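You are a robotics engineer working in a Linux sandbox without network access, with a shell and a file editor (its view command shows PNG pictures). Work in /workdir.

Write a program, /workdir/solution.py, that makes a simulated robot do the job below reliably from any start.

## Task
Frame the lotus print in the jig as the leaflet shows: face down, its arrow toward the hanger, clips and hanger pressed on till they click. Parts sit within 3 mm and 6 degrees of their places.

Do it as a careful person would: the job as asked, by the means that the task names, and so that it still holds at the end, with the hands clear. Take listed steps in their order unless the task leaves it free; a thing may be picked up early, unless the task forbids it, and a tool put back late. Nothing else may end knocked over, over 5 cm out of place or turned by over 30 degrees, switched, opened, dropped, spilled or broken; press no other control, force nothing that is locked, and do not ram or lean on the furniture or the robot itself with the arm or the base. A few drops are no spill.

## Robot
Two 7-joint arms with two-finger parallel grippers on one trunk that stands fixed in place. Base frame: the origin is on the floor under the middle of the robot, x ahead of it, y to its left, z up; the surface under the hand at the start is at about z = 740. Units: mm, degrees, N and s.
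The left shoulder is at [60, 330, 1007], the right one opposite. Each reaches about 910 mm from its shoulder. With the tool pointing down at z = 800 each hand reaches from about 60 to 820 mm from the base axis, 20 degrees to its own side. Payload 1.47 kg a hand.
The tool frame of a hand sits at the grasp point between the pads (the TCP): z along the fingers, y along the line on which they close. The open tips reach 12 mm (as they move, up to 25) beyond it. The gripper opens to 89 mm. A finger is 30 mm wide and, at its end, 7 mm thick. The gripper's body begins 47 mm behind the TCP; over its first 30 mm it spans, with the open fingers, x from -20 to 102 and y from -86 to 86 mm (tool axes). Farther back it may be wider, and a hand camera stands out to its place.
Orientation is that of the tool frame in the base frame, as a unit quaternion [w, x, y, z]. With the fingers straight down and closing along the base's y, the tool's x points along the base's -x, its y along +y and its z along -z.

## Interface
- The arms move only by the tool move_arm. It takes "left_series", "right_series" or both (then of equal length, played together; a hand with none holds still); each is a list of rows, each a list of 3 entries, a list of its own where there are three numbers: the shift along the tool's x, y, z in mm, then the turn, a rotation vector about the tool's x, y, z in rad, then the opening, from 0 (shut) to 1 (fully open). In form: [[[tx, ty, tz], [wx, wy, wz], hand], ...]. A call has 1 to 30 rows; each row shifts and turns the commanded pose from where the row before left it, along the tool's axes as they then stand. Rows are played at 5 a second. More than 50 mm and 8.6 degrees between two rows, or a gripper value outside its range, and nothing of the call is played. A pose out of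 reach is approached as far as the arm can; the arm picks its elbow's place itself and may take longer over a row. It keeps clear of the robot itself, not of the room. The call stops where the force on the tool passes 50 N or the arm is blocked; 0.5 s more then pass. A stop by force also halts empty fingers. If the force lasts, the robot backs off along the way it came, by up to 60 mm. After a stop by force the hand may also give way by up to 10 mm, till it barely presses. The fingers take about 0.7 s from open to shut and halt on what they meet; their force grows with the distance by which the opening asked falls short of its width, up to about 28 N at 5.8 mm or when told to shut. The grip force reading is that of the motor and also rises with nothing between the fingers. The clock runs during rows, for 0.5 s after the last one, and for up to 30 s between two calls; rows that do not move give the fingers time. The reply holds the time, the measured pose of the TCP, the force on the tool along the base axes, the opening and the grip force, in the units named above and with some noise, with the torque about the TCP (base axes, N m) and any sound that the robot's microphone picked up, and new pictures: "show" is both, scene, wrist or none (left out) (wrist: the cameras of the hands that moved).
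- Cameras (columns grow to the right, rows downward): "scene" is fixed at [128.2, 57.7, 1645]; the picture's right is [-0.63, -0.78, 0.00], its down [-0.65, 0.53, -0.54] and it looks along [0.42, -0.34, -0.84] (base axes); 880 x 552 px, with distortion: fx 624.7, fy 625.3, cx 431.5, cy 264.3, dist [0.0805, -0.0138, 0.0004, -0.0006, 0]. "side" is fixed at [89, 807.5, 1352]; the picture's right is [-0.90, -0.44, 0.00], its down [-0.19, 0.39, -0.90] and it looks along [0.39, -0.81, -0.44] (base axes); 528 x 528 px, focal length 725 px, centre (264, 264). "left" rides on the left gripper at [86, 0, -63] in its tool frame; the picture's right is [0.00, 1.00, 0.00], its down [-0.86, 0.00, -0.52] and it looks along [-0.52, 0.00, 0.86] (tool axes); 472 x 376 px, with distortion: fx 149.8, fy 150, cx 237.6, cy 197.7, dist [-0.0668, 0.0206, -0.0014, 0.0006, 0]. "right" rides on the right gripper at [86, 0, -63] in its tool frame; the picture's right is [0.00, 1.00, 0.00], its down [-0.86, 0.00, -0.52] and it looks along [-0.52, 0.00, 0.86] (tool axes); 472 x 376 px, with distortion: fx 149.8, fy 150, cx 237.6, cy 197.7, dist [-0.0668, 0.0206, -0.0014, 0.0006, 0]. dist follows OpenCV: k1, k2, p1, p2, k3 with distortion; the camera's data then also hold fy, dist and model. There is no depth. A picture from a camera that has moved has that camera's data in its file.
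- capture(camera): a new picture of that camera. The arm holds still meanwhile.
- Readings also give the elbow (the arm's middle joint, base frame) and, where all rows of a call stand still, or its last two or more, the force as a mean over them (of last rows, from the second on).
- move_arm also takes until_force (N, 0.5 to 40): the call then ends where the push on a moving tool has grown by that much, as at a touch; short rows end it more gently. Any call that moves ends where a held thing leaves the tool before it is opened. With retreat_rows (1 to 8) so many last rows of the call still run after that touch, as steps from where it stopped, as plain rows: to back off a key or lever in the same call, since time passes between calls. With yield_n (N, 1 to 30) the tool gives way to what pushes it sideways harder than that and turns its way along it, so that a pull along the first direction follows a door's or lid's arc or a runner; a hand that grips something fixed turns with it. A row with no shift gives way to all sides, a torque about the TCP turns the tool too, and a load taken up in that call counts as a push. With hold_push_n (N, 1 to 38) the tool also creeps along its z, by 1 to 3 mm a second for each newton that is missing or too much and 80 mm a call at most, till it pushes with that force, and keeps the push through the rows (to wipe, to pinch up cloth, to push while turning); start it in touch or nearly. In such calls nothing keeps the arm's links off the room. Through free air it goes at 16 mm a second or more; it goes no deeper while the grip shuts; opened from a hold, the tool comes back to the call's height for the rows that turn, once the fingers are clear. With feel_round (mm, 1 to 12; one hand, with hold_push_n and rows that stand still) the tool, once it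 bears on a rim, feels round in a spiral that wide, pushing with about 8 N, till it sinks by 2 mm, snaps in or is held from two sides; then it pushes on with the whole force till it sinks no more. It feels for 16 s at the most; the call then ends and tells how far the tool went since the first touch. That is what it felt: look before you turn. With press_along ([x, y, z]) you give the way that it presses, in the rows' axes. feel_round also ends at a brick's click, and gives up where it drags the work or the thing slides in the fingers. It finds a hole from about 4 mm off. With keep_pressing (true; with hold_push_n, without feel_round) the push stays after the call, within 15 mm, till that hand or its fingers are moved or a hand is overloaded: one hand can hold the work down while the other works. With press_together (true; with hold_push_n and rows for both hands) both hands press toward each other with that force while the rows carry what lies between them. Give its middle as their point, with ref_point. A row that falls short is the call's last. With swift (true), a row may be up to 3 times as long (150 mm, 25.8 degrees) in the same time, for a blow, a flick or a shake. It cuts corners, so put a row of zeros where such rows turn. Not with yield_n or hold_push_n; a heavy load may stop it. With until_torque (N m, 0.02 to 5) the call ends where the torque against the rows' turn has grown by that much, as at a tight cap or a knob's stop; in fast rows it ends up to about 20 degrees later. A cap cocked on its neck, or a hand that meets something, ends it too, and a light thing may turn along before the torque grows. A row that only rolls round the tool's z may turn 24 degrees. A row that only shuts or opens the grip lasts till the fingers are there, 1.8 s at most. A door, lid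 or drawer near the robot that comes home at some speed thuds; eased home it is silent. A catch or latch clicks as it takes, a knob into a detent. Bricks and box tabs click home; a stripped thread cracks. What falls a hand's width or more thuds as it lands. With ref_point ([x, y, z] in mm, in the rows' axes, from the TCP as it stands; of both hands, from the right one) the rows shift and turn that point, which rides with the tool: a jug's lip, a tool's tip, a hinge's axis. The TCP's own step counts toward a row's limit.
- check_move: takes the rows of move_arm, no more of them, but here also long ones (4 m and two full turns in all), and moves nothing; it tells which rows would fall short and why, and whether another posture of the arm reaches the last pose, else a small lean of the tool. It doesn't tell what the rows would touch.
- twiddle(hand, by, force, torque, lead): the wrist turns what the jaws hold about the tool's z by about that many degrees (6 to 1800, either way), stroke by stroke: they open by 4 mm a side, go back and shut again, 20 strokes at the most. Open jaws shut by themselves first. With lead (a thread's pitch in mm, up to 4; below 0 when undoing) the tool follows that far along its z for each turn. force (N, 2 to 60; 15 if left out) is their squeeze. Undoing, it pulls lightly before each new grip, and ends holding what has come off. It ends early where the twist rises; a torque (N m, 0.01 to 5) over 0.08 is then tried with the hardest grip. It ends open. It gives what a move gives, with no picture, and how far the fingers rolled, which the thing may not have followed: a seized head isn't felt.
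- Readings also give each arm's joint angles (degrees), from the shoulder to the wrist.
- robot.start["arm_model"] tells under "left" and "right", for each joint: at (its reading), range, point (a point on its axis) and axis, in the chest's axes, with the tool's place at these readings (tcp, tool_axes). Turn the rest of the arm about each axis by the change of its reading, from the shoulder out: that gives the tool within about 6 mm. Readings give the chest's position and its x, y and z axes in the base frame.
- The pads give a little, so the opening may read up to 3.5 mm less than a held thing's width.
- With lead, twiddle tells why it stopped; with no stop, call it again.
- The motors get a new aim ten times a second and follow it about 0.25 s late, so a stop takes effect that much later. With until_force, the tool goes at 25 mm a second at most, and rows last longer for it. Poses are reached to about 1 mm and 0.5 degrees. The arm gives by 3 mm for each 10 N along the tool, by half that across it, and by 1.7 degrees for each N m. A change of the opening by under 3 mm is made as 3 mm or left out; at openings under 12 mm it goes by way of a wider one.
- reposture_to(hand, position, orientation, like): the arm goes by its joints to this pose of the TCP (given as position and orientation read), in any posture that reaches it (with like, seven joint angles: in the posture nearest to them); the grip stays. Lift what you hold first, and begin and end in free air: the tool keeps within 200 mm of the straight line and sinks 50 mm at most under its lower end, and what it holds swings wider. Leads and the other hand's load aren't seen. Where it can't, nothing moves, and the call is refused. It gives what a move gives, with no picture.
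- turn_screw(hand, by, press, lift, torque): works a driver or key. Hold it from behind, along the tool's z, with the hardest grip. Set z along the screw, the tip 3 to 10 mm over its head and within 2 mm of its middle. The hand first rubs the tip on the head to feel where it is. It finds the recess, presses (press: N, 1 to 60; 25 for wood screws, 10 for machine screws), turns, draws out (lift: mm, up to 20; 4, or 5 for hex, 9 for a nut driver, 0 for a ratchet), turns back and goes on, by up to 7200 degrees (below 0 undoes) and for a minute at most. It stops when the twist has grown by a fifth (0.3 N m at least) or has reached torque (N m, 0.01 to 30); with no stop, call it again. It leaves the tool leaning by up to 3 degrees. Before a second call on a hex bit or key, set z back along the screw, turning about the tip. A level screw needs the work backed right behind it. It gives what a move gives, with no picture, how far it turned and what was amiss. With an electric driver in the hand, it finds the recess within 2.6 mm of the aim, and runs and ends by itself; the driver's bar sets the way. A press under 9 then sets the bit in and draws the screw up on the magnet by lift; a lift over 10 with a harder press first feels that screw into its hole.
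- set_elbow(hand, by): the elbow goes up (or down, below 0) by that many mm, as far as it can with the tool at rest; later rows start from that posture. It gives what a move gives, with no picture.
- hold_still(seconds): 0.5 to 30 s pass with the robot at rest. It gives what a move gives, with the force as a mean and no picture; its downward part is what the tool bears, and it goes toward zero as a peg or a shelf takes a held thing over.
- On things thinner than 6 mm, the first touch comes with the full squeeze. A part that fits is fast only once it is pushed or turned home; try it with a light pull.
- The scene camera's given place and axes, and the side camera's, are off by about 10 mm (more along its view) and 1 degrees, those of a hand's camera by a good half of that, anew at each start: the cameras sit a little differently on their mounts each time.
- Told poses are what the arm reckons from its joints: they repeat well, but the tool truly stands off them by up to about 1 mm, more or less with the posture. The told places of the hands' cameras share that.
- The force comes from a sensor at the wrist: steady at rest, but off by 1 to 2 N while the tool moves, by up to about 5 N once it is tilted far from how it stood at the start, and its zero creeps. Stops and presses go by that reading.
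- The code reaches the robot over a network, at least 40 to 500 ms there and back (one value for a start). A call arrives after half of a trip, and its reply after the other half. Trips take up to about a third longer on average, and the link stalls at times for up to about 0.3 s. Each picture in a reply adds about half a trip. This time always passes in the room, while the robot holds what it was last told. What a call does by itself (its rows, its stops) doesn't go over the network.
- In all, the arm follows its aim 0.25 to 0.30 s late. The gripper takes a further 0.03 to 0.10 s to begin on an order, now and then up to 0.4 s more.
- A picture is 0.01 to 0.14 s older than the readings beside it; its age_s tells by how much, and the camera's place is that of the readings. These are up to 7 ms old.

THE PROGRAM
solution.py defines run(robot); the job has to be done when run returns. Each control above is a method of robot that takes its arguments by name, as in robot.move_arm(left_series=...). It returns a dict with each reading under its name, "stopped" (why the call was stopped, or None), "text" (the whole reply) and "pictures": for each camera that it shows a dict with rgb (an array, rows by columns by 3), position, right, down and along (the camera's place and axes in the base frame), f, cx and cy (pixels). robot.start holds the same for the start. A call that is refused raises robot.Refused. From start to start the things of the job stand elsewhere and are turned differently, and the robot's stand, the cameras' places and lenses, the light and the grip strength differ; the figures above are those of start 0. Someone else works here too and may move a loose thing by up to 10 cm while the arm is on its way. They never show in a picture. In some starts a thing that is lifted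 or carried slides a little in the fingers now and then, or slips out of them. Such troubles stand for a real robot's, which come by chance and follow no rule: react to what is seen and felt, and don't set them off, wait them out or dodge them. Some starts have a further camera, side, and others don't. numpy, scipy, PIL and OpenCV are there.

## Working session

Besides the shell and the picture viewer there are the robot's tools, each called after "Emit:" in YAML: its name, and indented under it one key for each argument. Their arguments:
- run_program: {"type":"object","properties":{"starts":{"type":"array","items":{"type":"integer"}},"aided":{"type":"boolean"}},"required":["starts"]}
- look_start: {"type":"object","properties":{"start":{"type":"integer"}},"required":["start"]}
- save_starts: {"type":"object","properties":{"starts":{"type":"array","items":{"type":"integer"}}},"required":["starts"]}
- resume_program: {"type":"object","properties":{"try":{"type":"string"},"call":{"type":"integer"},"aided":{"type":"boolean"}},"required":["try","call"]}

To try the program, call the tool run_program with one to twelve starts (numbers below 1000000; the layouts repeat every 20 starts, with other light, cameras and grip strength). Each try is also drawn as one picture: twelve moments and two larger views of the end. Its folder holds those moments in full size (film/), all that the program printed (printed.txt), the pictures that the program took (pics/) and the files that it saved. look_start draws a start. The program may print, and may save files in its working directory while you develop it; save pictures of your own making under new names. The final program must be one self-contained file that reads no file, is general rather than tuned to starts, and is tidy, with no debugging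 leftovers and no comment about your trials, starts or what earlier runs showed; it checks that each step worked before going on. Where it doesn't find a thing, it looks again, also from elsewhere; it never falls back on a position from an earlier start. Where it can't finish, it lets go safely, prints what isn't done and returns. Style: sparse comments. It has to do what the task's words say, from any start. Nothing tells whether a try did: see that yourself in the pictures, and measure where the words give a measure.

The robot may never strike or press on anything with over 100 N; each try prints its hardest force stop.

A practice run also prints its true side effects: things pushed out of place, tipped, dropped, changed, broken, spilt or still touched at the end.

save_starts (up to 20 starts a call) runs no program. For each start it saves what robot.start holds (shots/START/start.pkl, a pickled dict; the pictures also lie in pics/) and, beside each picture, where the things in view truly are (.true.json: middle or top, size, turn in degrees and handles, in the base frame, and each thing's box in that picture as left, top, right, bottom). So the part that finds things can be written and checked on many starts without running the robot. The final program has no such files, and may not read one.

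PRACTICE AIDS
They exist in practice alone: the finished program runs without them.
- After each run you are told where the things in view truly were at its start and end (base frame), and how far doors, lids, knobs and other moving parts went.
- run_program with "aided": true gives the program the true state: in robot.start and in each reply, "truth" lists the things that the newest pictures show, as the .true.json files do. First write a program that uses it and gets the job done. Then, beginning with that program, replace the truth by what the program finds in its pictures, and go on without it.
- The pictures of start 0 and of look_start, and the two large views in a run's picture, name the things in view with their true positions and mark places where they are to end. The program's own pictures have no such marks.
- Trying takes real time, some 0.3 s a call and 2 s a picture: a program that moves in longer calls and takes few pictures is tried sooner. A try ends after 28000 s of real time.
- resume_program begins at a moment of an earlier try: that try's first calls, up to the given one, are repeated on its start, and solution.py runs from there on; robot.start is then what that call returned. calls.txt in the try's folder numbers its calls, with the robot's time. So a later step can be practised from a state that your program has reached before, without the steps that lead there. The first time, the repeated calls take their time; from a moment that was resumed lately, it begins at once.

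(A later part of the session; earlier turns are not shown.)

View /workdir/v/a.png

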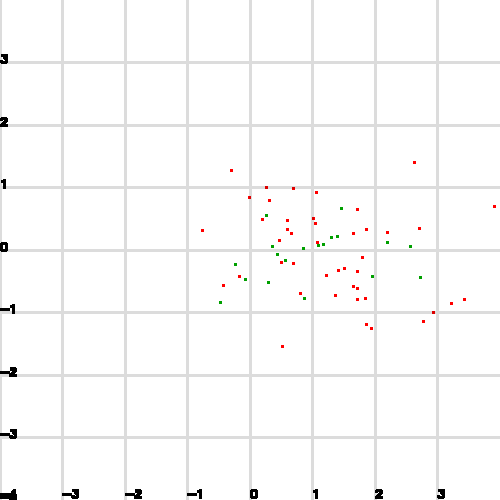

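```bash
cd /workdir && wc -l src/* && cat src/p1_shapes.py src/p2_vision.py
```

```text
  216 src/p1_shapes.py
  215 src/p2_vision.py
  263 src/p3_arm.py
  294 src/p4_find.py
  111 src/p5_grasp.py
  230 src/p6_job.py
  407 src/p7_steps.py
 1736 total
"""Frames a print in a jig with the right arm and its hand camera."""
import collections
import functools
import itertools

import cv2
import numpy as np
from scipy.ndimage import gaussian_filter1d
from scipy.optimize import linprog
from scipy.spatial.transform import Rotation

X, Y, Z = np.eye(3)
DOWN = np.diag([-1.0, 1.0, -1.0, 1.0])
SHOULDER = np.array([60.0, -330.0, 1007.0])
TABLE = 740.0
WIDE = 88.8


class Trouble(Exception):
    pass


class Lost(Trouble):
    def __init__(self, thing, how="is not where it was"):
        super().__init__(f"the {thing.kind} {how}")
        self.thing = thing


# Poses are 4 x 4 matrices; angles are in degrees.

def unit(v):
    return np.asarray(v, float) / np.linalg.norm(v)


def shift(x=0.0, y=0.0, z=0.0):
    T = np.eye(4)
    T[:3, 3] = x, y, z
    return T


def turn(rotvec):
    T = np.eye(4)
    T[:3, :3] = cv2.Rodrigues(np.radians(np.asarray(rotvec, float)))[0]
    return T


def rotvec_of(T):
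    return np.degrees(Rotation.from_matrix(T[:3, :3]).as_rotvec())


def inv(T):
    U = np.eye(4)
    U[:3, :3] = T[:3, :3].T
    U[:3, 3] = -T[:3, 3] @ T[:3, :3]
    return U


def apply(T, points):
    return np.asarray(points, float) @ T[:3, :3].T + T[:3, 3]


def flat(x, y, z, yaw=0.0):
    return shift(x, y, z) @ turn(Z * yaw)


def nudge(T, x):
    return T @ shift(*x[:3]) @ turn(x[3:6])


def wrap(angle, period=360.0):
    return (angle + period / 2) % period - period / 2


def bearing(v):
    return np.degrees(np.arctan2(v[1], v[0]))


def yaw_of(T):
    return bearing(T[:, 0])


def tilt_of(T):
    return np.degrees(np.arccos(np.clip(T[2, 2], -1, 1)))


def apart(a, b):
    return np.linalg.norm(np.asarray(a)[:2] - np.asarray(b)[:2])


def hand(point, yaw, pitch=0.0, roll=0.0):
    """Tool pointing down. At yaw 180 the camera is on the far side; a positive pitch raises it."""
    return flat(*point, yaw) @ DOWN @ turn(Y * pitch) @ turn(X * roll)


def rect(x0, x1, y0, y1):
    return [(x0, y0), (x1, y0), (x1, y1), (x0, y1)]


def disc(x, y, radius, corners=20):
    a = np.arange(corners) * 2 * np.pi / corners
    return np.c_[x + radius * np.cos(a), y + radius * np.sin(a)]


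def prism(polygon, low, high, along=2):
    ends = np.concatenate([np.c_[polygon, np.full(len(polygon), float(h))] for h in (low, high)])
    return ends[:, ([2, 0, 1], [0, 2, 1], [0, 1, 2])[along]]


def box(x0, x1, y0, y1, z0, z1):
    return prism(rect(x0, x1, y0, y1), z0, z1)


class Body:
    """A union of convex prisms. Its tint, if any, lets the edge search ignore its own shading."""

    def __init__(self, prisms, tint=None):
        self.prisms, self.tint = prisms, tint
        self.corners = np.concatenate(prisms)
        edges, sides, normals, offsets, self.starts = [], [], [], [], []
        first = 0
        for V in prisms:
            n = len(V) // 2
            i = np.arange(n)
            j = (i + 1) % n
            cap = np.cross(V[1] - V[0], V[2] - V[1])
            N = np.r_[np.cross(V[j] - V[i], V[i + n] - V[i]), [cap, cap]]
            on = np.r_[V[:n], V[[0, n]]]
            N *= (np.sign(((on - V.mean(0)) * N).sum(1)) / np.linalg.norm(N, axis=1))[:, None]
            self.starts.append(len(normals))
            edges += list(first + np.r_[np.c_[i, j], np.c_[i + n, j + n], np.c_[j, j + n]])
            sides += list(len(normals) + np.r_[np.c_[i, i * 0 + n], np.c_[i, i * 0 + n + 1], np.c_[i, j]])
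            normals += list(N)
            offsets += list((N * on).sum(1))
            first += 2 * n
        self.edges, self.sides, self.normals, self.offsets = map(np.array, (edges, sides, normals, offsets))

    def depth(self, T, rays):
        """Distance along each ray from the origin to the body at pose T; inf where it misses."""
        slope = rays @ T[:3, :3] @ self.normals.T
        with np.errstate(divide="ignore", invalid="ignore"):
            t = (self.offsets - self.normals @ inv(T)[:3, 3]) / slope
        enter = np.maximum.reduceat(np.where(slope < 0, t, -np.inf), self.starts, 1)
        leave = np.minimum.reduceat(np.where(slope >= 0, t, np.inf), self.starts, 1)
        return np.where((enter < leave) & (leave > 0), enter, np.inf).min(1)

    def distance(self, T, points):
        """Lower bound of each point's distance from the body at pose T; negative inside."""
        heights = apply(inv(T), points) @ self.normals.T - self.offsets
        return np.maximum.reduceat(heights, self.starts, -1).min(-1)


def tip_reach(width):
    return np.sqrt(55 ** 2 - (width / 2 - 9) ** 2) - 29.9


def both_sides(prisms):
    return [V * (1, side, 1) for V in prisms for side in (1, -1)]


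def pads(width):
    y, z = width / 2 + 0.2, tip_reach(width) - 2.4
    face = [(-15, z - 42), (15.8, z - 42), (15.8, z - 2.4), (14.4, z), (-13.6, z), (-15, z - 2.4)]
    return Body(both_sides([prism(face, y, y + 6.7, 1), box(-6.8, 7.6, y + 5, y + 13.7, z - 42, z - 10.4)]))


def knuckles(width):
    y, z = width / 2, tip_reach(width)
    links = [(y, z - 41), (y + 18, z - 39), (y + 36, z - 58), (y + 36, z - 70), (48, -95), (10, -80)]
    return Body(both_sides([prism(links, -18, 18, 0)]) + [box(-21, 21, -46, 46, -80, -46)])


# The jig's origin is on its floor, a bar's under the middle of its outer face, with y inward.
JIG_FLOOR, BAR_HEIGHT, BAR_WIDTH, LONG, SHORT = 12.0, 16.0, 28.0, 117.9, 92.5
JIG_BASE = Body([box(-136.9, 136.9, -111.5, 111.5, -JIG_FLOOR, 0)])
JIG_BLOCKS = Body(both_sides([V * (end, 1, 1) for end in (1, -1) for V in (
    prism([(93.5, 0), (108.5, 0), (108.5, 8), (96, 8), (93.5, 5.5)], 78.9, 133.9, 0),
    prism([(118.9, 0), (133.9, 0), (133.9, 8), (121.4, 8), (118.9, 5.5)], 53.5, 93.51, 1))]))


def bar_body(half):
    w, along, inward = BAR_WIDTH, unit([-1, 1]), unit([-1, -1])
    pocket = np.array([half - 14, 14])
    a, d = pocket - 4.1 * along, pocket + 4.1 * along
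    b, c = pocket - 6.8 * along + 9.5 * inward, pocket + 6.8 * along + 9.5 * inward
    top = [[(half, 0), a, b, (b[0], 0)], [(b[0], 0), b, c, (c[0], w), (0, w), (0, 0)], [c, d, (half - w, w)]]
    lip = prism([(-half, 0), (half, 0), (half - 34, 34), (34 - half, 34)], 0, 4)
    return Body([lip] + [prism(p, 4, BAR_HEIGHT) * (end, 1, 1) for p in top for end in (1, -1)], (150, 100, 65))


BARS = {LONG: bar_body(LONG), SHORT: bar_body(SHORT)}
PIN = Body([prism(disc(0, 0, 2, 12), 0, 5)])
PINS = {"long bar": (-45, 45), "pinned short bar": (0,)}
PIN_INSET, BOARD_HEIGHT = 18.0, 6.0

# The rack's origin is on its plate, a sheet's in the middle of the edge that it stands on.
PLATE_HEIGHT, SHEET_X, SHEET_HALF, SHEET_HEIGHT = 8.0, 60.3, 88.9, 127.0
SLOTS = {"mount": 90.0, "backing": 30.0, "pane": -30.0, "print": -90.0}
THICK = {"mount": 2.0, "backing": 4.0, "pane": 3.0, "print": 2.0}
PLATE = Body([box(-159, 159, -124, 124, -PLATE_HEIGHT, 0)])
RAILS = Body([box(SHEET_X - 70, SHEET_X + 70, y + side * (THICK[name] / 2 + 1), y + side * (THICK[name] / 2 + 9), 0, 21)
              for name, y in SLOTS.items() for side in (1, -1)])
SHEETS = {name: Body([box(-SHEET_HALF, SHEET_HALF, -t / 2, t / 2, 0, SHEET_HEIGHT)]) for name, t in THICK.items()}
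SHEETS["mount"] = Body([box(x0, x1, -1, 1, z0, z1) for x0, x1, z0, z1 in (
    (-88.9, 88.9, 0, 18), (-88.9, 88.9, 109, 127), (-88.9, -70.9, 0, 127), (70.9, 88.9, 0, 127))])

# A small part's origin is in its middle or that of its hub; x runs along the key, tab or ring.
RING = [prism([disc(20, 0, r, 8)[k] for r, k in ((9.6, i - 1), (9.6, i), (5, i), (5, i - 1))], -7, -5) for i in range(8)]
PARTS = {
    "key": Body([prism([(0, -3.4), (9 * end, -6), (9 * end, 6), (0, 3.4)], -6, 6) for end in (1, -1)], (160, 50, 50)),
    "clip": Body([prism(disc(0, 0, 7, 16), -7, 7), box(0, 23.7, -4.3, 4.3, -7, -4.5)]),
    "hanger": Body([prism(disc(0, 0, 7, 16), -7, 7), box(0, 14, -5, 5, -7, -5)] + RING, (150, 110, 30)),
}
HALF_HEIGHT = {"key": 6.0, "clip": 7.0, "hanger": 7.0}
COUNTS = {"key": 4, "hanger": 1, "clip": 4}
HALF_POCKETS = [Body([prism([(0, -4.1), (9.8 * end, -6.8), (9.8 * end, 6.8), (0, 4.1)], -0.1, 0)]) for end in (1, -1)]
POCKET = Body([half.prisms[0] for half in HALF_POCKETS])
MOUNT = shift(86.1, 0, -63.6) @ turn(Y * -31.13) @ turn(Z * 90)


class View:
    """A picture of the hand camera. `lens` holds its told and its true mount, and its colour gain."""

    def __init__(self, picture, reading, width, lens):
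        self.told = shift(*picture["position"])
        u, _, vt = np.linalg.svd(np.array([picture["right"], picture["down"], picture["along"]], float).T)
        self.told[:3, :3] = u @ vt
        self.reading, self.width, self.lens, self.rgb = reading, width, lens, picture["rgb"]
        self.K = np.array([[picture["f"], 0, picture["cx"]], [0, picture.get("fy", picture["f"]), picture["cy"]], [0, 0, 1]])
        self.dist = np.array(picture.get("dist", np.zeros(5)), float)
        self.pads, self.knuckles = pads(width), knuckles(width)

    @property
    def tool(self):
        return self.told @ inv(self.lens["told"])

    @property
    def camera(self):
        return self.tool @ self.lens["mount"]

    @property
    def image(self):
        return self.rgb.astype(np.float32) * self.lens["gain"]

    def seen(self, T):
        return inv(self.camera) @ T

    def gripper(self):
        T = inv(self.lens["mount"])
        return [(self.pads, T), (self.knuckles, T)]

    def pixels(self, local):
        z = np.maximum(local[..., 2], 1e-3)
        x, y = np.clip(local[..., 0] / z, -3, 3), np.clip(local[..., 1] / z, -3, 3)
        r2 = x * x + y * y
        k1, k2, p1, p2, k3 = self.dist
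        g = 1 + r2 * (k1 + r2 * (k2 + r2 * k3))
        u = x * g + 2 * p1 * x * y + p2 * (r2 + 2 * x * x)
        v = y * g + 2 * p2 * x * y + p1 * (r2 + 2 * y * y)
        return np.stack([u * self.K[0, 0] + self.K[0, 2], v * self.K[1, 1] + self.K[1, 2]], -1)

    def project(self, points):
        return self.pixels(apply(inv(self.camera), points))

    def rays(self, uv):
        ideal = cv2.undistortPointsIter(np.asarray(uv, float).reshape(-1, 1, 2), self.K, self.dist, None, None, (1, 12, 0))
        rays = np.c_[ideal[:, 0], np.ones(len(ideal))]
        return rays / np.linalg.norm(rays, axis=1, keepdims=True)

    def inside(self, uv, margin=4):
        h, w = self.rgb.shape[:2]
        return (uv[..., 0] > margin) & (uv[..., 0] < w - 1 - margin) & (uv[..., 1] > margin) & (uv[..., 1] < h - 1 - margin)

    def shows(self, point, scene):
        local = apply(inv(self.camera), point)
        solids = self.gripper() + [(body, self.seen(T)) for body, T in scene]
        return local[2] > 10 and self.inside(self.pixels(local), 10) and all(
            body.depth(T, unit(local)[None])[0] > np.linalg.norm(local) - 6 for body, T in solids)

    def blind(self, margin=4):
        """The pixels that the gripper may cover."""
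        mask = np.zeros(self.rgb.shape[:2], np.uint8)
        for body, T in self.gripper():
            for V in body.prisms:
                cv2.fillConvexPoly(mask, cv2.convexHull(self.pixels(apply(T, V)).round().astype(np.int32)), 1)
        return cv2.dilate(mask, np.ones((2 * margin + 1,) * 2)) > 0

    def sample(self, layer, points, scene=()):
        """Values of a picture layer at a grid of base points; nan where these are out of sight."""
        local = apply(inv(self.camera), points)
        uv = self.pixels(local).astype(np.float32)
        layer = np.where(self.blind().reshape(layer.shape[:2] + (1,) * (layer.ndim - 2)), np.nan, layer)
        values = cv2.remap(layer.astype(np.float32), uv[..., 0], uv[..., 1], cv2.INTER_LINEAR)
        shown = self.inside(uv, 1) & (local[..., 2] > 10)
        reach = np.linalg.norm(local, axis=-1)
        for body, T in scene:
            if shown.any():
                shown[shown] = body.depth(self.seen(T), local[shown] / reach[shown, None]) > reach[shown]
        values[~shown] = np.nan
        return values

    def outline(self, body, T, others, spacing, creases=False):
        """Visible silhouette points of a body at camera-frame pose T, with pixels and outward normals."""
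        facing = (body.normals @ inv(T)[:3, 3] > body.offsets)[body.sides]
        edges = body.edges[facing.any(1) if creases else facing[:, 0] != facing[:, 1]]
        corners = apply(T, body.corners)
        edges = edges[(corners[edges, 2] > 5).all(1)]
        a, b = corners[edges[:, 0]], corners[edges[:, 1]]
        lengths = np.linalg.norm(b - a, axis=1) * self.K[0, 0] / np.linalg.norm(a + b, axis=1) * 2
        ends = np.r_[0, np.cumsum(lengths)]
        at = np.arange(spacing / 2, ends[-1], spacing)
        k = np.searchsorted(ends, at) - 1
        points = a[k] + (b - a)[k] * ((at - ends[k]) / lengths[k])[:, None]
        uv = self.pixels(points)
        tangent = self.pixels(points + (b - a)[k] * 1e-3) - uv
        keep = self.inside(uv) & (np.linalg.norm(tangent, axis=1) > 1e-9)
        points, uv, tangent = points[keep], uv[keep], tangent[keep]
        if not len(points):
            return points, uv, tangent
        normals = tangent[:, ::-1] * (1, -1) / np.linalg.norm(tangent, axis=1, keepdims=True)
        reach = np.linalg.norm(points, axis=1)
        if creases:
            keep = body.depth(T, points / reach[:, None]) > reach - 0.7
        else:
            ahead, behind = (np.isfinite(body.depth(T, self.rays(uv + s * normals))) for s in (0.5, -0.5))
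            normals[ahead] *= -1
            keep = ahead != behind
        points, uv, normals, reach = points[keep], uv[keep], normals[keep], reach[keep]
        keep = np.ones(len(points), bool)
        for s in (2, -2) if len(points) else ():
            rays = self.rays(uv + s * normals)
            for other, U in others:
                keep &= other.depth(U, rays) > reach - 1.5
        return apply(inv(T), points[keep]), uv[keep], normals[keep]


def find_edges(image, uv, normals, radius, tint=None):
    """Offset along each normal to the strongest nearby edge, and that edge's strength."""
    steps = np.arange(-radius - 2, radius + 2.01, 0.25)
    profile = 0
    for side in (-0.8, 0, 0.8):
        at = (uv + side * normals[:, ::-1] * (-1, 1))[:, None] + normals[:, None] * steps[:, None]
        profile += cv2.remap(image, *at.astype(np.float32).transpose(2, 0, 1), cv2.INTER_CUBIC, borderMode=cv2.BORDER_REPLICATE) / 3
    if tint is not None:
        profile = 2 * (profile - 0.9 * (profile @ unit(tint))[..., None] * unit(tint))
    slope = 4 * np.linalg.norm(gaussian_filter1d(profile, 2.0, axis=1, order=1), axis=2)
    peaks = np.where((slope >= np.roll(slope, 1, 1)) & (slope > np.roll(slope, -1, 1)) & (abs(steps) <= radius), slope, 0)
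    i, k = np.arange(len(uv)), (peaks * np.exp(-0.5 * (steps / radius) ** 2)).argmax(1).clip(1, len(steps) - 2)
    before, at, after = slope[i, k - 1], slope[i, k], slope[i, k + 1]
    return steps[k] + 0.125 * (before - after) / np.minimum(before - 2 * at + after, -1e-6), peaks[i, k]


def fit(views, model, sigma, scene=(), radii=(3, 2, 1.5, 1.2), spacing=2.5, start=None, passive=0):
    """Moves parameters x, from zero, till the bodies model(x, view) (camera frame) lie on the pictures' edges.

    Returns x and, for each body, the share of its outline that lies on an edge and the number of points tried.
    A model that holds the gripper itself ends with passive bodies, which only hide others.
    """
    sigma = np.asarray(sigma, float)
    x = np.zeros(len(sigma)) if start is None else np.array(start, float)
    images = [view.image for view in views]
    for radius in radii:
        matches, tried = [], 0
        for view, image in zip(views, images):
            bodies = model(x, view)
            fixed = [(body, view.seen(T)) for body, T in scene] + ([] if passive else view.gripper())
            counts = np.zeros(len(bodies))
            for i, (body, T) in enumerate(bodies[:len(bodies) - passive]):
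                points, uv, normals = view.outline(body, T, bodies[:i] + bodies[i + 1:] + fixed, spacing)
                counts[i] = len(points)
                if len(points):
                    offset, strength = find_edges(image, uv, normals, radius, body.tint)
                    ok = strength > 3
                    matches.append((view, i, points[ok], (uv + offset[:, None] * normals)[ok], normals[ok]))
            tried = tried + counts
        if not matches:
            return x, np.zeros(len(tried)), tried

        def misfit(x):
            placed = {id(view): model(x, view) for view in views}
            return np.concatenate([((view.pixels(apply(placed[id(view)][i][1], points)) - uv) * normals).sum(1)
                                   for view, i, points, uv, normals in matches])

        r = misfit(x)
        J = np.array([(misfit(x + d) - r) / 0.01 for d in np.eye(len(x)) * 0.01]).T
        step = np.zeros(len(x))
        for scale in (radius, radius / 2) + (max(0.3, radius / 5),) * 6:
            weight = 1 / (1 + ((r + J @ step) / scale) ** 2) / 0.5 ** 2
            step = -np.linalg.solve(J.T * weight @ J + np.diag(sigma ** -2), J.T * weight @ r + x / sigma ** 2)
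        x = x + step
    owner = np.concatenate([np.full(len(m[2]), m[1]) for m in matches])
    return x, np.bincount(owner, abs(r + J @ step) < 0.7, len(tried)) / np.maximum(tried, 1), tried


def fit_pose(views, bodies, T, sigma, scene=(), **options):
    """Refines the common base pose T of some bodies; sigma is the prior spread in their own axes."""
    x, share, tried = fit(views, lambda x, view: [(body, view.seen(nudge(T, x))) for body in bodies], sigma, scene, **options)
    return nudge(T, x), share @ tried / max(tried.sum(), 1), tried.sum()


def chroma(image):
    """Log ratios red to green and green to blue, and the log brightness."""
    r, g, b = np.log(cv2.GaussianBlur(image, (0, 0), 0.6) + 6).transpose(2, 0, 1)
    return r - g, g - b, (r + g + b) / 3


def grid(frame, x_range, y_range, step):
    x, y = np.meshgrid(np.arange(*x_range, step), np.arange(*y_range, step), indexing="ij")
    return apply(frame, np.stack([x, y, 0 * x], -1))


def pooled(layers, unseen=0.0):
    layers = np.array(layers)
    count = np.isfinite(layers).sum(0)
    return np.where(count > 0, np.nansum(layers, 0) / np.maximum(count, 1), unseen).astype(np.float32)


def match_outline(layer, points, polygon, yaws, rim=8.0):
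    """Best flat pose, for each yaw, of a polygon on a top-view layer (1 on the thing, 0 off it), best first."""
    step = np.linalg.norm(points[1, 0] - points[0, 0])
    reach = int((np.linalg.norm(polygon, axis=1).max() + rim) / step) + 2
    found = []
    for yaw in yaws:
        corners = apply(turn(Z * yaw), np.c_[polygon, np.zeros(len(polygon))])[:, 1::-1] / step + reach
        shape = cv2.fillConvexPoly(np.zeros((2 * reach + 1,) * 2, np.float32), (corners * 16).astype(np.int32), 1, shift=4)
        around = cv2.dilate(shape, cv2.getStructuringElement(cv2.MORPH_ELLIPSE, (2 * int(rim / step) + 1,) * 2)) - shape
        score = cv2.filter2D(layer, -1, shape / shape.sum() - 0.5 * around / around.sum(), borderType=cv2.BORDER_CONSTANT)
        at = np.unravel_index(score.argmax(), score.shape)
        found.append((float(score[at]), flat(*points[at], yaw)))
    return sorted(found, key=lambda item: -item[0])
```

```bash
cd /workdir && cat src/p3_arm.py
```

```text
def wire_points(prisms, spacing):
    body = Body(prisms)
    a, b = body.corners[body.edges.T]
    return np.concatenate([np.linspace(p, q, int(np.linalg.norm(q - p) / spacing) + 2) for p, q in zip(a, b)])


WIRES = {kind: wire_points(body.prisms, 3) for kind, body in PARTS.items()}


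@functools.lru_cache(64)
def finger_points(width):
    y, z = width / 2, tip_reach(width)
    blade = [(x, y + out, z - up) for out, up in ((0, 0), (3.5, 0), (7, 0), (0, 8), (7, 8), (0, 20), (7, 20)) for x in np.linspace(-15.5, 15.5, 9)]
    rib = [(x, y + 14, z - up) for up in (12, 24) for x in (-7.5, 0, 7.5)]
    return np.concatenate(both_sides([np.array(blade + rib)]))


HOUSING = wire_points([box(-21, 21, -46, 46, -78, -47), box(-28, 28, -44, 44, -95, -70), prism(disc(0, 0, 40, 8), -150, -85),
                       box(68, 104, -18, 18, -85, -46), box(38, 76, -8, 8, -135, -78), box(-55, -28, -17, 17, -120, -77),
                       prism(disc(0, 0, 62, 8), -380, -150)], 11)


@functools.lru_cache(64)
def housing_points(width):
    y, z = width / 2, tip_reach(width)
    links = [(y + 14, z - 32), (y + 18, z - 40), (y + 26, z - 47), (y + 34, z - 54), (y + 42, z - 62), (y + 42, z - 75)]
    return np.r_[HOUSING, [(x, side * y, z) for y, z in links for side in (1, -1) for x in (-18, -6, 6, 18)]]


class Relief:
    """Height map of a scene, for checking how far things stay above it."""
    CORNER, SIZE = np.array([100.0, -1100.0]), (900, 1600)

    def __init__(self, scene, table):
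        self.maps = {0: np.full(self.SIZE, table, np.float32)}
        prisms = [apply(T, V) for body, T in scene for V in body.prisms]
        for V in sorted(prisms, key=lambda V: V[:, 2].max()):
            hull = cv2.convexHull((V[:, :2] - self.CORNER)[:, ::-1].round().astype(np.int32))
            cv2.fillConvexPoly(self.maps[0], hull, float(max(V[:, 2].max(), table)))

    def height(self, points, margin=0):
        if margin not in self.maps:
            self.maps[margin] = cv2.dilate(self.maps[0], cv2.getStructuringElement(cv2.MORPH_ELLIPSE, (2 * margin + 1,) * 2))
        i, j = np.moveaxis((np.asarray(points)[..., :2] - self.CORNER + 0.5).astype(int), -1, 0)
        return self.maps[margin][i.clip(0, self.SIZE[0] - 1), j.clip(0, self.SIZE[1] - 1)]

    def resting(self, T, foot):
        """Where a thing that is about at pose T comes to rest on the points of its foot."""
        level = flat(*T[:2, 3], 0, yaw_of(T))
        plane = linprog([1, *foot.mean(0)[:2]], -np.c_[np.ones(len(foot)), foot[:, :2]], -self.height(apply(level, foot)), bounds=(None, None)).x
        return level @ shift(z=plane[0]) @ turn(np.degrees(np.arctan([plane[2], -plane[1], 0])))

    def gap(self, poses, points, margin):
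        """For each pose, the least height of its points over whatever lies within a margin of them."""
        poses = np.asarray(poses)
        placed = points @ np.swapaxes(poses[..., :3, :3], -1, -2) + poses[..., None, :3, 3]
        return (placed[..., 2] - self.height(placed, margin)).min(-1)

    def hand_gap(self, poses, width, margin=8, load=None):
        points = np.r_[finger_points(width), housing_points(width)]
        return self.gap(poses, points if load is None else np.r_[points, load], margin)


def heading(T):
    return bearing(T[:3, 3] - SHOULDER)


def yaw_and_lean(T):
    """Splits a tool pose into a yaw and a tilt (a rotation vector in tool axes)."""
    axis = np.cross(-Z, T[:3, 2])
    lean = axis / max(np.linalg.norm(axis), 1e-9) * (180 - tilt_of(T))
    upright = turn(-lean) @ T
    return bearing(-upright[:, 0]), lean @ upright[:3, :3]


def forearm(T):
    """About how the forearm points, in tool axes, with the elbow up."""
    wrist = apply(T, -330 * Z) - SHOULDER
    slope = np.radians(np.clip(8 + 0.016 * np.hypot(*wrist[:2]) + 0.165 * wrist[2], 10, 100))
    return (np.sin(slope) * unit(wrist * (1, 1, 0)) - np.cos(slope) * Z) @ T[:3, :3]


def wrist_turn(T):
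    """About what the last joint reads at this pose; it ends near 175 either way."""
    return -bearing(forearm(T))


def strain(T):
    """0 for a pose that is easy for the arm, 1 at the end of its reach or where its wrist is wound up or straight."""
    wrist, bend = apply(T, -330 * Z) - SHOULDER, np.degrees(np.arccos(forearm(T)[2]))
    return max(0, (abs(wrist_turn(T)) - 130) / 32, (np.linalg.norm(wrist) - 660) / 65, (330 - np.hypot(*wrist[:2])) / 100, (26 - bend) / 14)


def reading_pose(reply, side):
    w, x, y, z = reply[side + "_orientation"]
    T = shift(*reply[side + "_position"])
    T[:3, :3] = Rotation.from_quat([x, y, z, w]).as_matrix()
    return T


def rows_for(start, poses, opening):
    steps = [inv(a) @ b for a, b in zip([start] + poses[:-1], poses)]
    return [[D[:3, 3].tolist(), np.radians(rotvec_of(D)).tolist(), opening] for D in steps]


def line(start, end, step=45.0, degrees=8.0):
    D = inv(start) @ end
    n = int(max(np.linalg.norm(D[:3, 3]) / step, np.linalg.norm(rotvec_of(D)) / degrees)) + 1
    return [start @ shift(*D[:3, 3] * k / n) @ turn(rotvec_of(D) * k / n) for k in range(1, n + 1)]


class Arm:
    """The right arm. Every move is reckoned from the measured pose."""

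    def __init__(self, robot):
        self.robot, self.asked, self.held, self.clicked, self.failed = robot, WIDE, None, False, []
        self.lens = {"told": MOUNT.copy(), "mount": MOUNT, "gain": np.ones(3, np.float32)}
        self.read(robot.start)

    def read(self, reply):
        self.reply, self.pose = reply, reading_pose(reply, "right")
        self.width, self.force = reply["right_grip_width"], np.array(reply["right_ft_force"])
        self.clicked |= "click" in reply.get("text", "")
        if self.held and ("left the tool" in str(reply["stopped"]) or self.width < max(self.held.grip - 4.5, self.held.grip / 3)):
            thing, self.held = self.held, None
            thing.T = self.pose @ thing.in_hand
            raise Lost(thing, "slipped out of the fingers")

    def call(self, control, **arguments):
        try:
            self.read(getattr(self.robot, control)(**arguments))
        except self.robot.Refused as refusal:
            raise Trouble(f"{control} was refused: {refusal}") from None

    def play(self, poses, settle=0, look=False, **options):
        """Plays poses as rows. Gives a view if asked to look, else whether a force stopped the call."""
        poses = list(poses) or [self.pose]
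        rows = rows_for(self.pose, poses + poses[-1:] * settle, float(np.clip(self.asked / WIDE, 0, 1)))
        for i in range(0, len(rows), 30):
            show = {"show": "wrist"} if look and i + 30 >= len(rows) else {}
            self.call("move_arm", right_series=rows[i:i + 30], **show, **options)
            if self.reply["stopped"]:
                break
        if look:
            shown = self.reply.get("pictures") or {}
            return View(shown["right"], self.pose, self.width, self.lens) if "right" in shown else self.look()
        return bool(self.reply["stopped"])

    def load(self):
        return apply(self.held.in_hand, wire_points(self.held.body.prisms, 12)) if self.held else None

    def look(self):
        return View(self.robot.capture(camera="right")["pictures"]["right"], self.pose, self.width, self.lens)

    def move(self, T, step=45.0, settle=1, **options):
        return self.play(line(self.pose, T, step), settle, **options)

    def rise(self, height, step=45.0, **options):
        return self.move(shift(z=height) @ self.pose, step, **options)

    def jaws(self, width, **options):
        self.asked = width
        return self.play([], 1, **options)

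    def touch(self, *way, force=2.0, step=1.5):
        """Goes slowly through some poses till the push has grown by the force; tells whether it did."""
        legs = list(zip((self.pose,) + way, way))
        step = max(step, sum(np.linalg.norm((b - a)[:3, 3]) for a, b in legs) / (29 - len(legs)))
        return self.play([T for a, b in legs for T in line(a, b, step)], 1, until_force=force)

    def press(self, force, rows=4, **options):
        """Pushes straight down with a force."""
        return self.play([], rows - 1, hold_push_n=force, press_along=(-self.pose[2, :3]).tolist(), **options)

    def route(self, T, height, pace):
        """Poses up to a height, across and down to T. The wrist turns the way that it can go, and far only while upright."""
        (yaw0, lean0), (yaw1, lean1) = yaw_and_lean(self.pose), yaw_and_lean(T)
        yaw0 += 360 * round((180 + heading(self.pose) - self.reply["right_joint angles"][6] - yaw0) / 360)
        yaw1 += 360 * round((180 + heading(T) - wrist_turn(T) - yaw1) / 360)
        a, b = np.r_[self.pose[:2, 3], max(self.pose[2, 3], height), yaw0, lean0], np.r_[T[:2, 3], max(T[2, 3], height), yaw1, lean1]
        upright = [np.r_[c[:4], 0, 0, 0] for c in (a, b) if np.linalg.norm(c[4:]) > 20 and abs(yaw1 - yaw0) > 25]
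        stops = [a]
        for c in upright + [b]:
            n = int(max(np.linalg.norm((c - stops[-1])[:3]) / 90, np.linalg.norm((c - stops[-1])[3:]) / 18) / pace) + 1
            stops += list(np.linspace(stops[-1], c, n + 1)[1:])
        across = [hand(c[:3], c[3]) @ turn(c[4:]) for c in stops]
        up = line(self.pose, across[0], 45 * pace) if a[2] > self.pose[2, 3] else []
        return up, across[1:], (line(across[-1], T, 45 * pace) if b[2] > T[2, 3] else [])

    def raise_elbow(self):
        reach = unit(apply(self.pose, -330 * Z) - SHOULDER)
        elbow = np.array(self.reply["right_elbow"]) - SHOULDER
        if abs(unit(elbow - elbow @ reach * reach) @ unit(np.cross(Z, reach))) > 0.5:
            self.call("set_elbow", hand="right", by=250)

    def unwind(self):
        """Brings the arm back to its usual posture, high over the table."""
        self.rise(max(1080 - self.pose[2, 3], 0), 20)
        self.move(shift(*(np.array([450, -280, 1080]) - self.pose[:3, 3])) @ self.pose, 25)
        self.call("reposture_to", hand="right", position=[450, -280, 1080], orientation=[0, 1, 0, 0], like=[0, -15, 0, 115, 0, 80, 5])

    def travel(self, T, relief, width=None, settle=2, **options):
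        """Goes to T at the lowest height that keeps the hand and its load clear."""
        widths, load = {self.width, self.width if width is None else width}, self.load()
        for again in False, True:
            if again or self.reply["right_joint angles"][5] < 0:
                self.unwind()
            elif relief.hand_gap(self.pose, self.width, 3, load) > 4:
                self.raise_elbow()
            for height in np.arange(min(self.pose[2, 3], T[2, 3]), 1200, 12):
                up, across, down = self.route(T, height, 0.42 if self.held else 1.0)
                dense = [U for a, b in zip(([self.pose] + up)[-1:] + across, across) for U in line(a, b, 12)]
                if all(relief.hand_gap(dense, w, 8, load).min() > 7 for w in widths):
                    break
            else:
                raise Trouble("there is no free way for the hand")
            if width is not None and up and abs(width - self.asked) > 3:
                self.play(up)
                up = []
            self.asked = self.asked if width is None else width
            result = self.play(up + up[-1:] + across + (across[-1:] + down if down else []), settle, swift=not self.held, **options)
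            if np.linalg.norm((self.pose - T)[:3, 3]) < 8 and np.linalg.norm(rotvec_of(inv(T) @ self.pose)) < 4:
                return result
        raise Trouble("the arm does not get where it should")

    def take(self, thing, grip):
        """Comes down on a thing from close above and shuts the fingers on it."""
        if self.touch(grip.tool, force=4, step=3) and np.linalg.norm((self.pose - grip.tool)[:3, 3]) > 2:
            self.failed.append(grip.tool)
            raise Lost(thing, "has something in its way")
        self.jaws(0)
        off = (inv(self.pose) @ grip.tool)[:3, 3]
        log('take', thing.kind, grip.width, self.width, off, self.force)  #dbg
        if not max(grip.width - 4.2, grip.width / 3) < self.width < grip.width + 2:
            self.failed.append(grip.tool)
            self.jaws(grip.opening)
            raise Lost(thing, "was missed by the fingers")
        self.held, thing.grip, thing.in_hand = thing, grip.width, shift(off[0], 0, off[2]) @ grip.in_hand

    def untried(self, grips):
        """Leaves out the grips that are much like one that has failed."""
        return (grip for grip in grips if not any(
            np.linalg.norm((T - grip.tool)[:3, 3]) < 7 and np.linalg.norm(rotvec_of(inv(T) @ grip.tool)) < 10 for T in self.failed))

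    def release(self, play=6.0, **options):
        thing, self.held = self.held, None
        thing.T = self.pose @ thing.in_hand
        return self.jaws(thing.grip + play, **options)

    def park_left(self):
        """Takes the left hand out of the way, above everything on the table."""
        start = reading_pose(self.reply, "left")
        up = shift(z=max(1050 - start[2, 3], 0)) @ start
        aside = shift(400 - up[0, 3], 480 - up[1, 3]) @ up
        self.call("move_arm", left_series=rows_for(start, line(start, up) + line(up, aside), 1.0)[:30])


def viewpoint(target, yaw, height, back=0.0, pitch=0.0):
    """Tool pose that has the camera a height over the target, and back from it on the camera's side."""
    T = hand((0, 0, 0), yaw, pitch)
    return shift(*(np.asarray(target) + apply(turn(Z * yaw), (-back, 0, height)) - (T @ MOUNT)[:3, 3])) @ T
```

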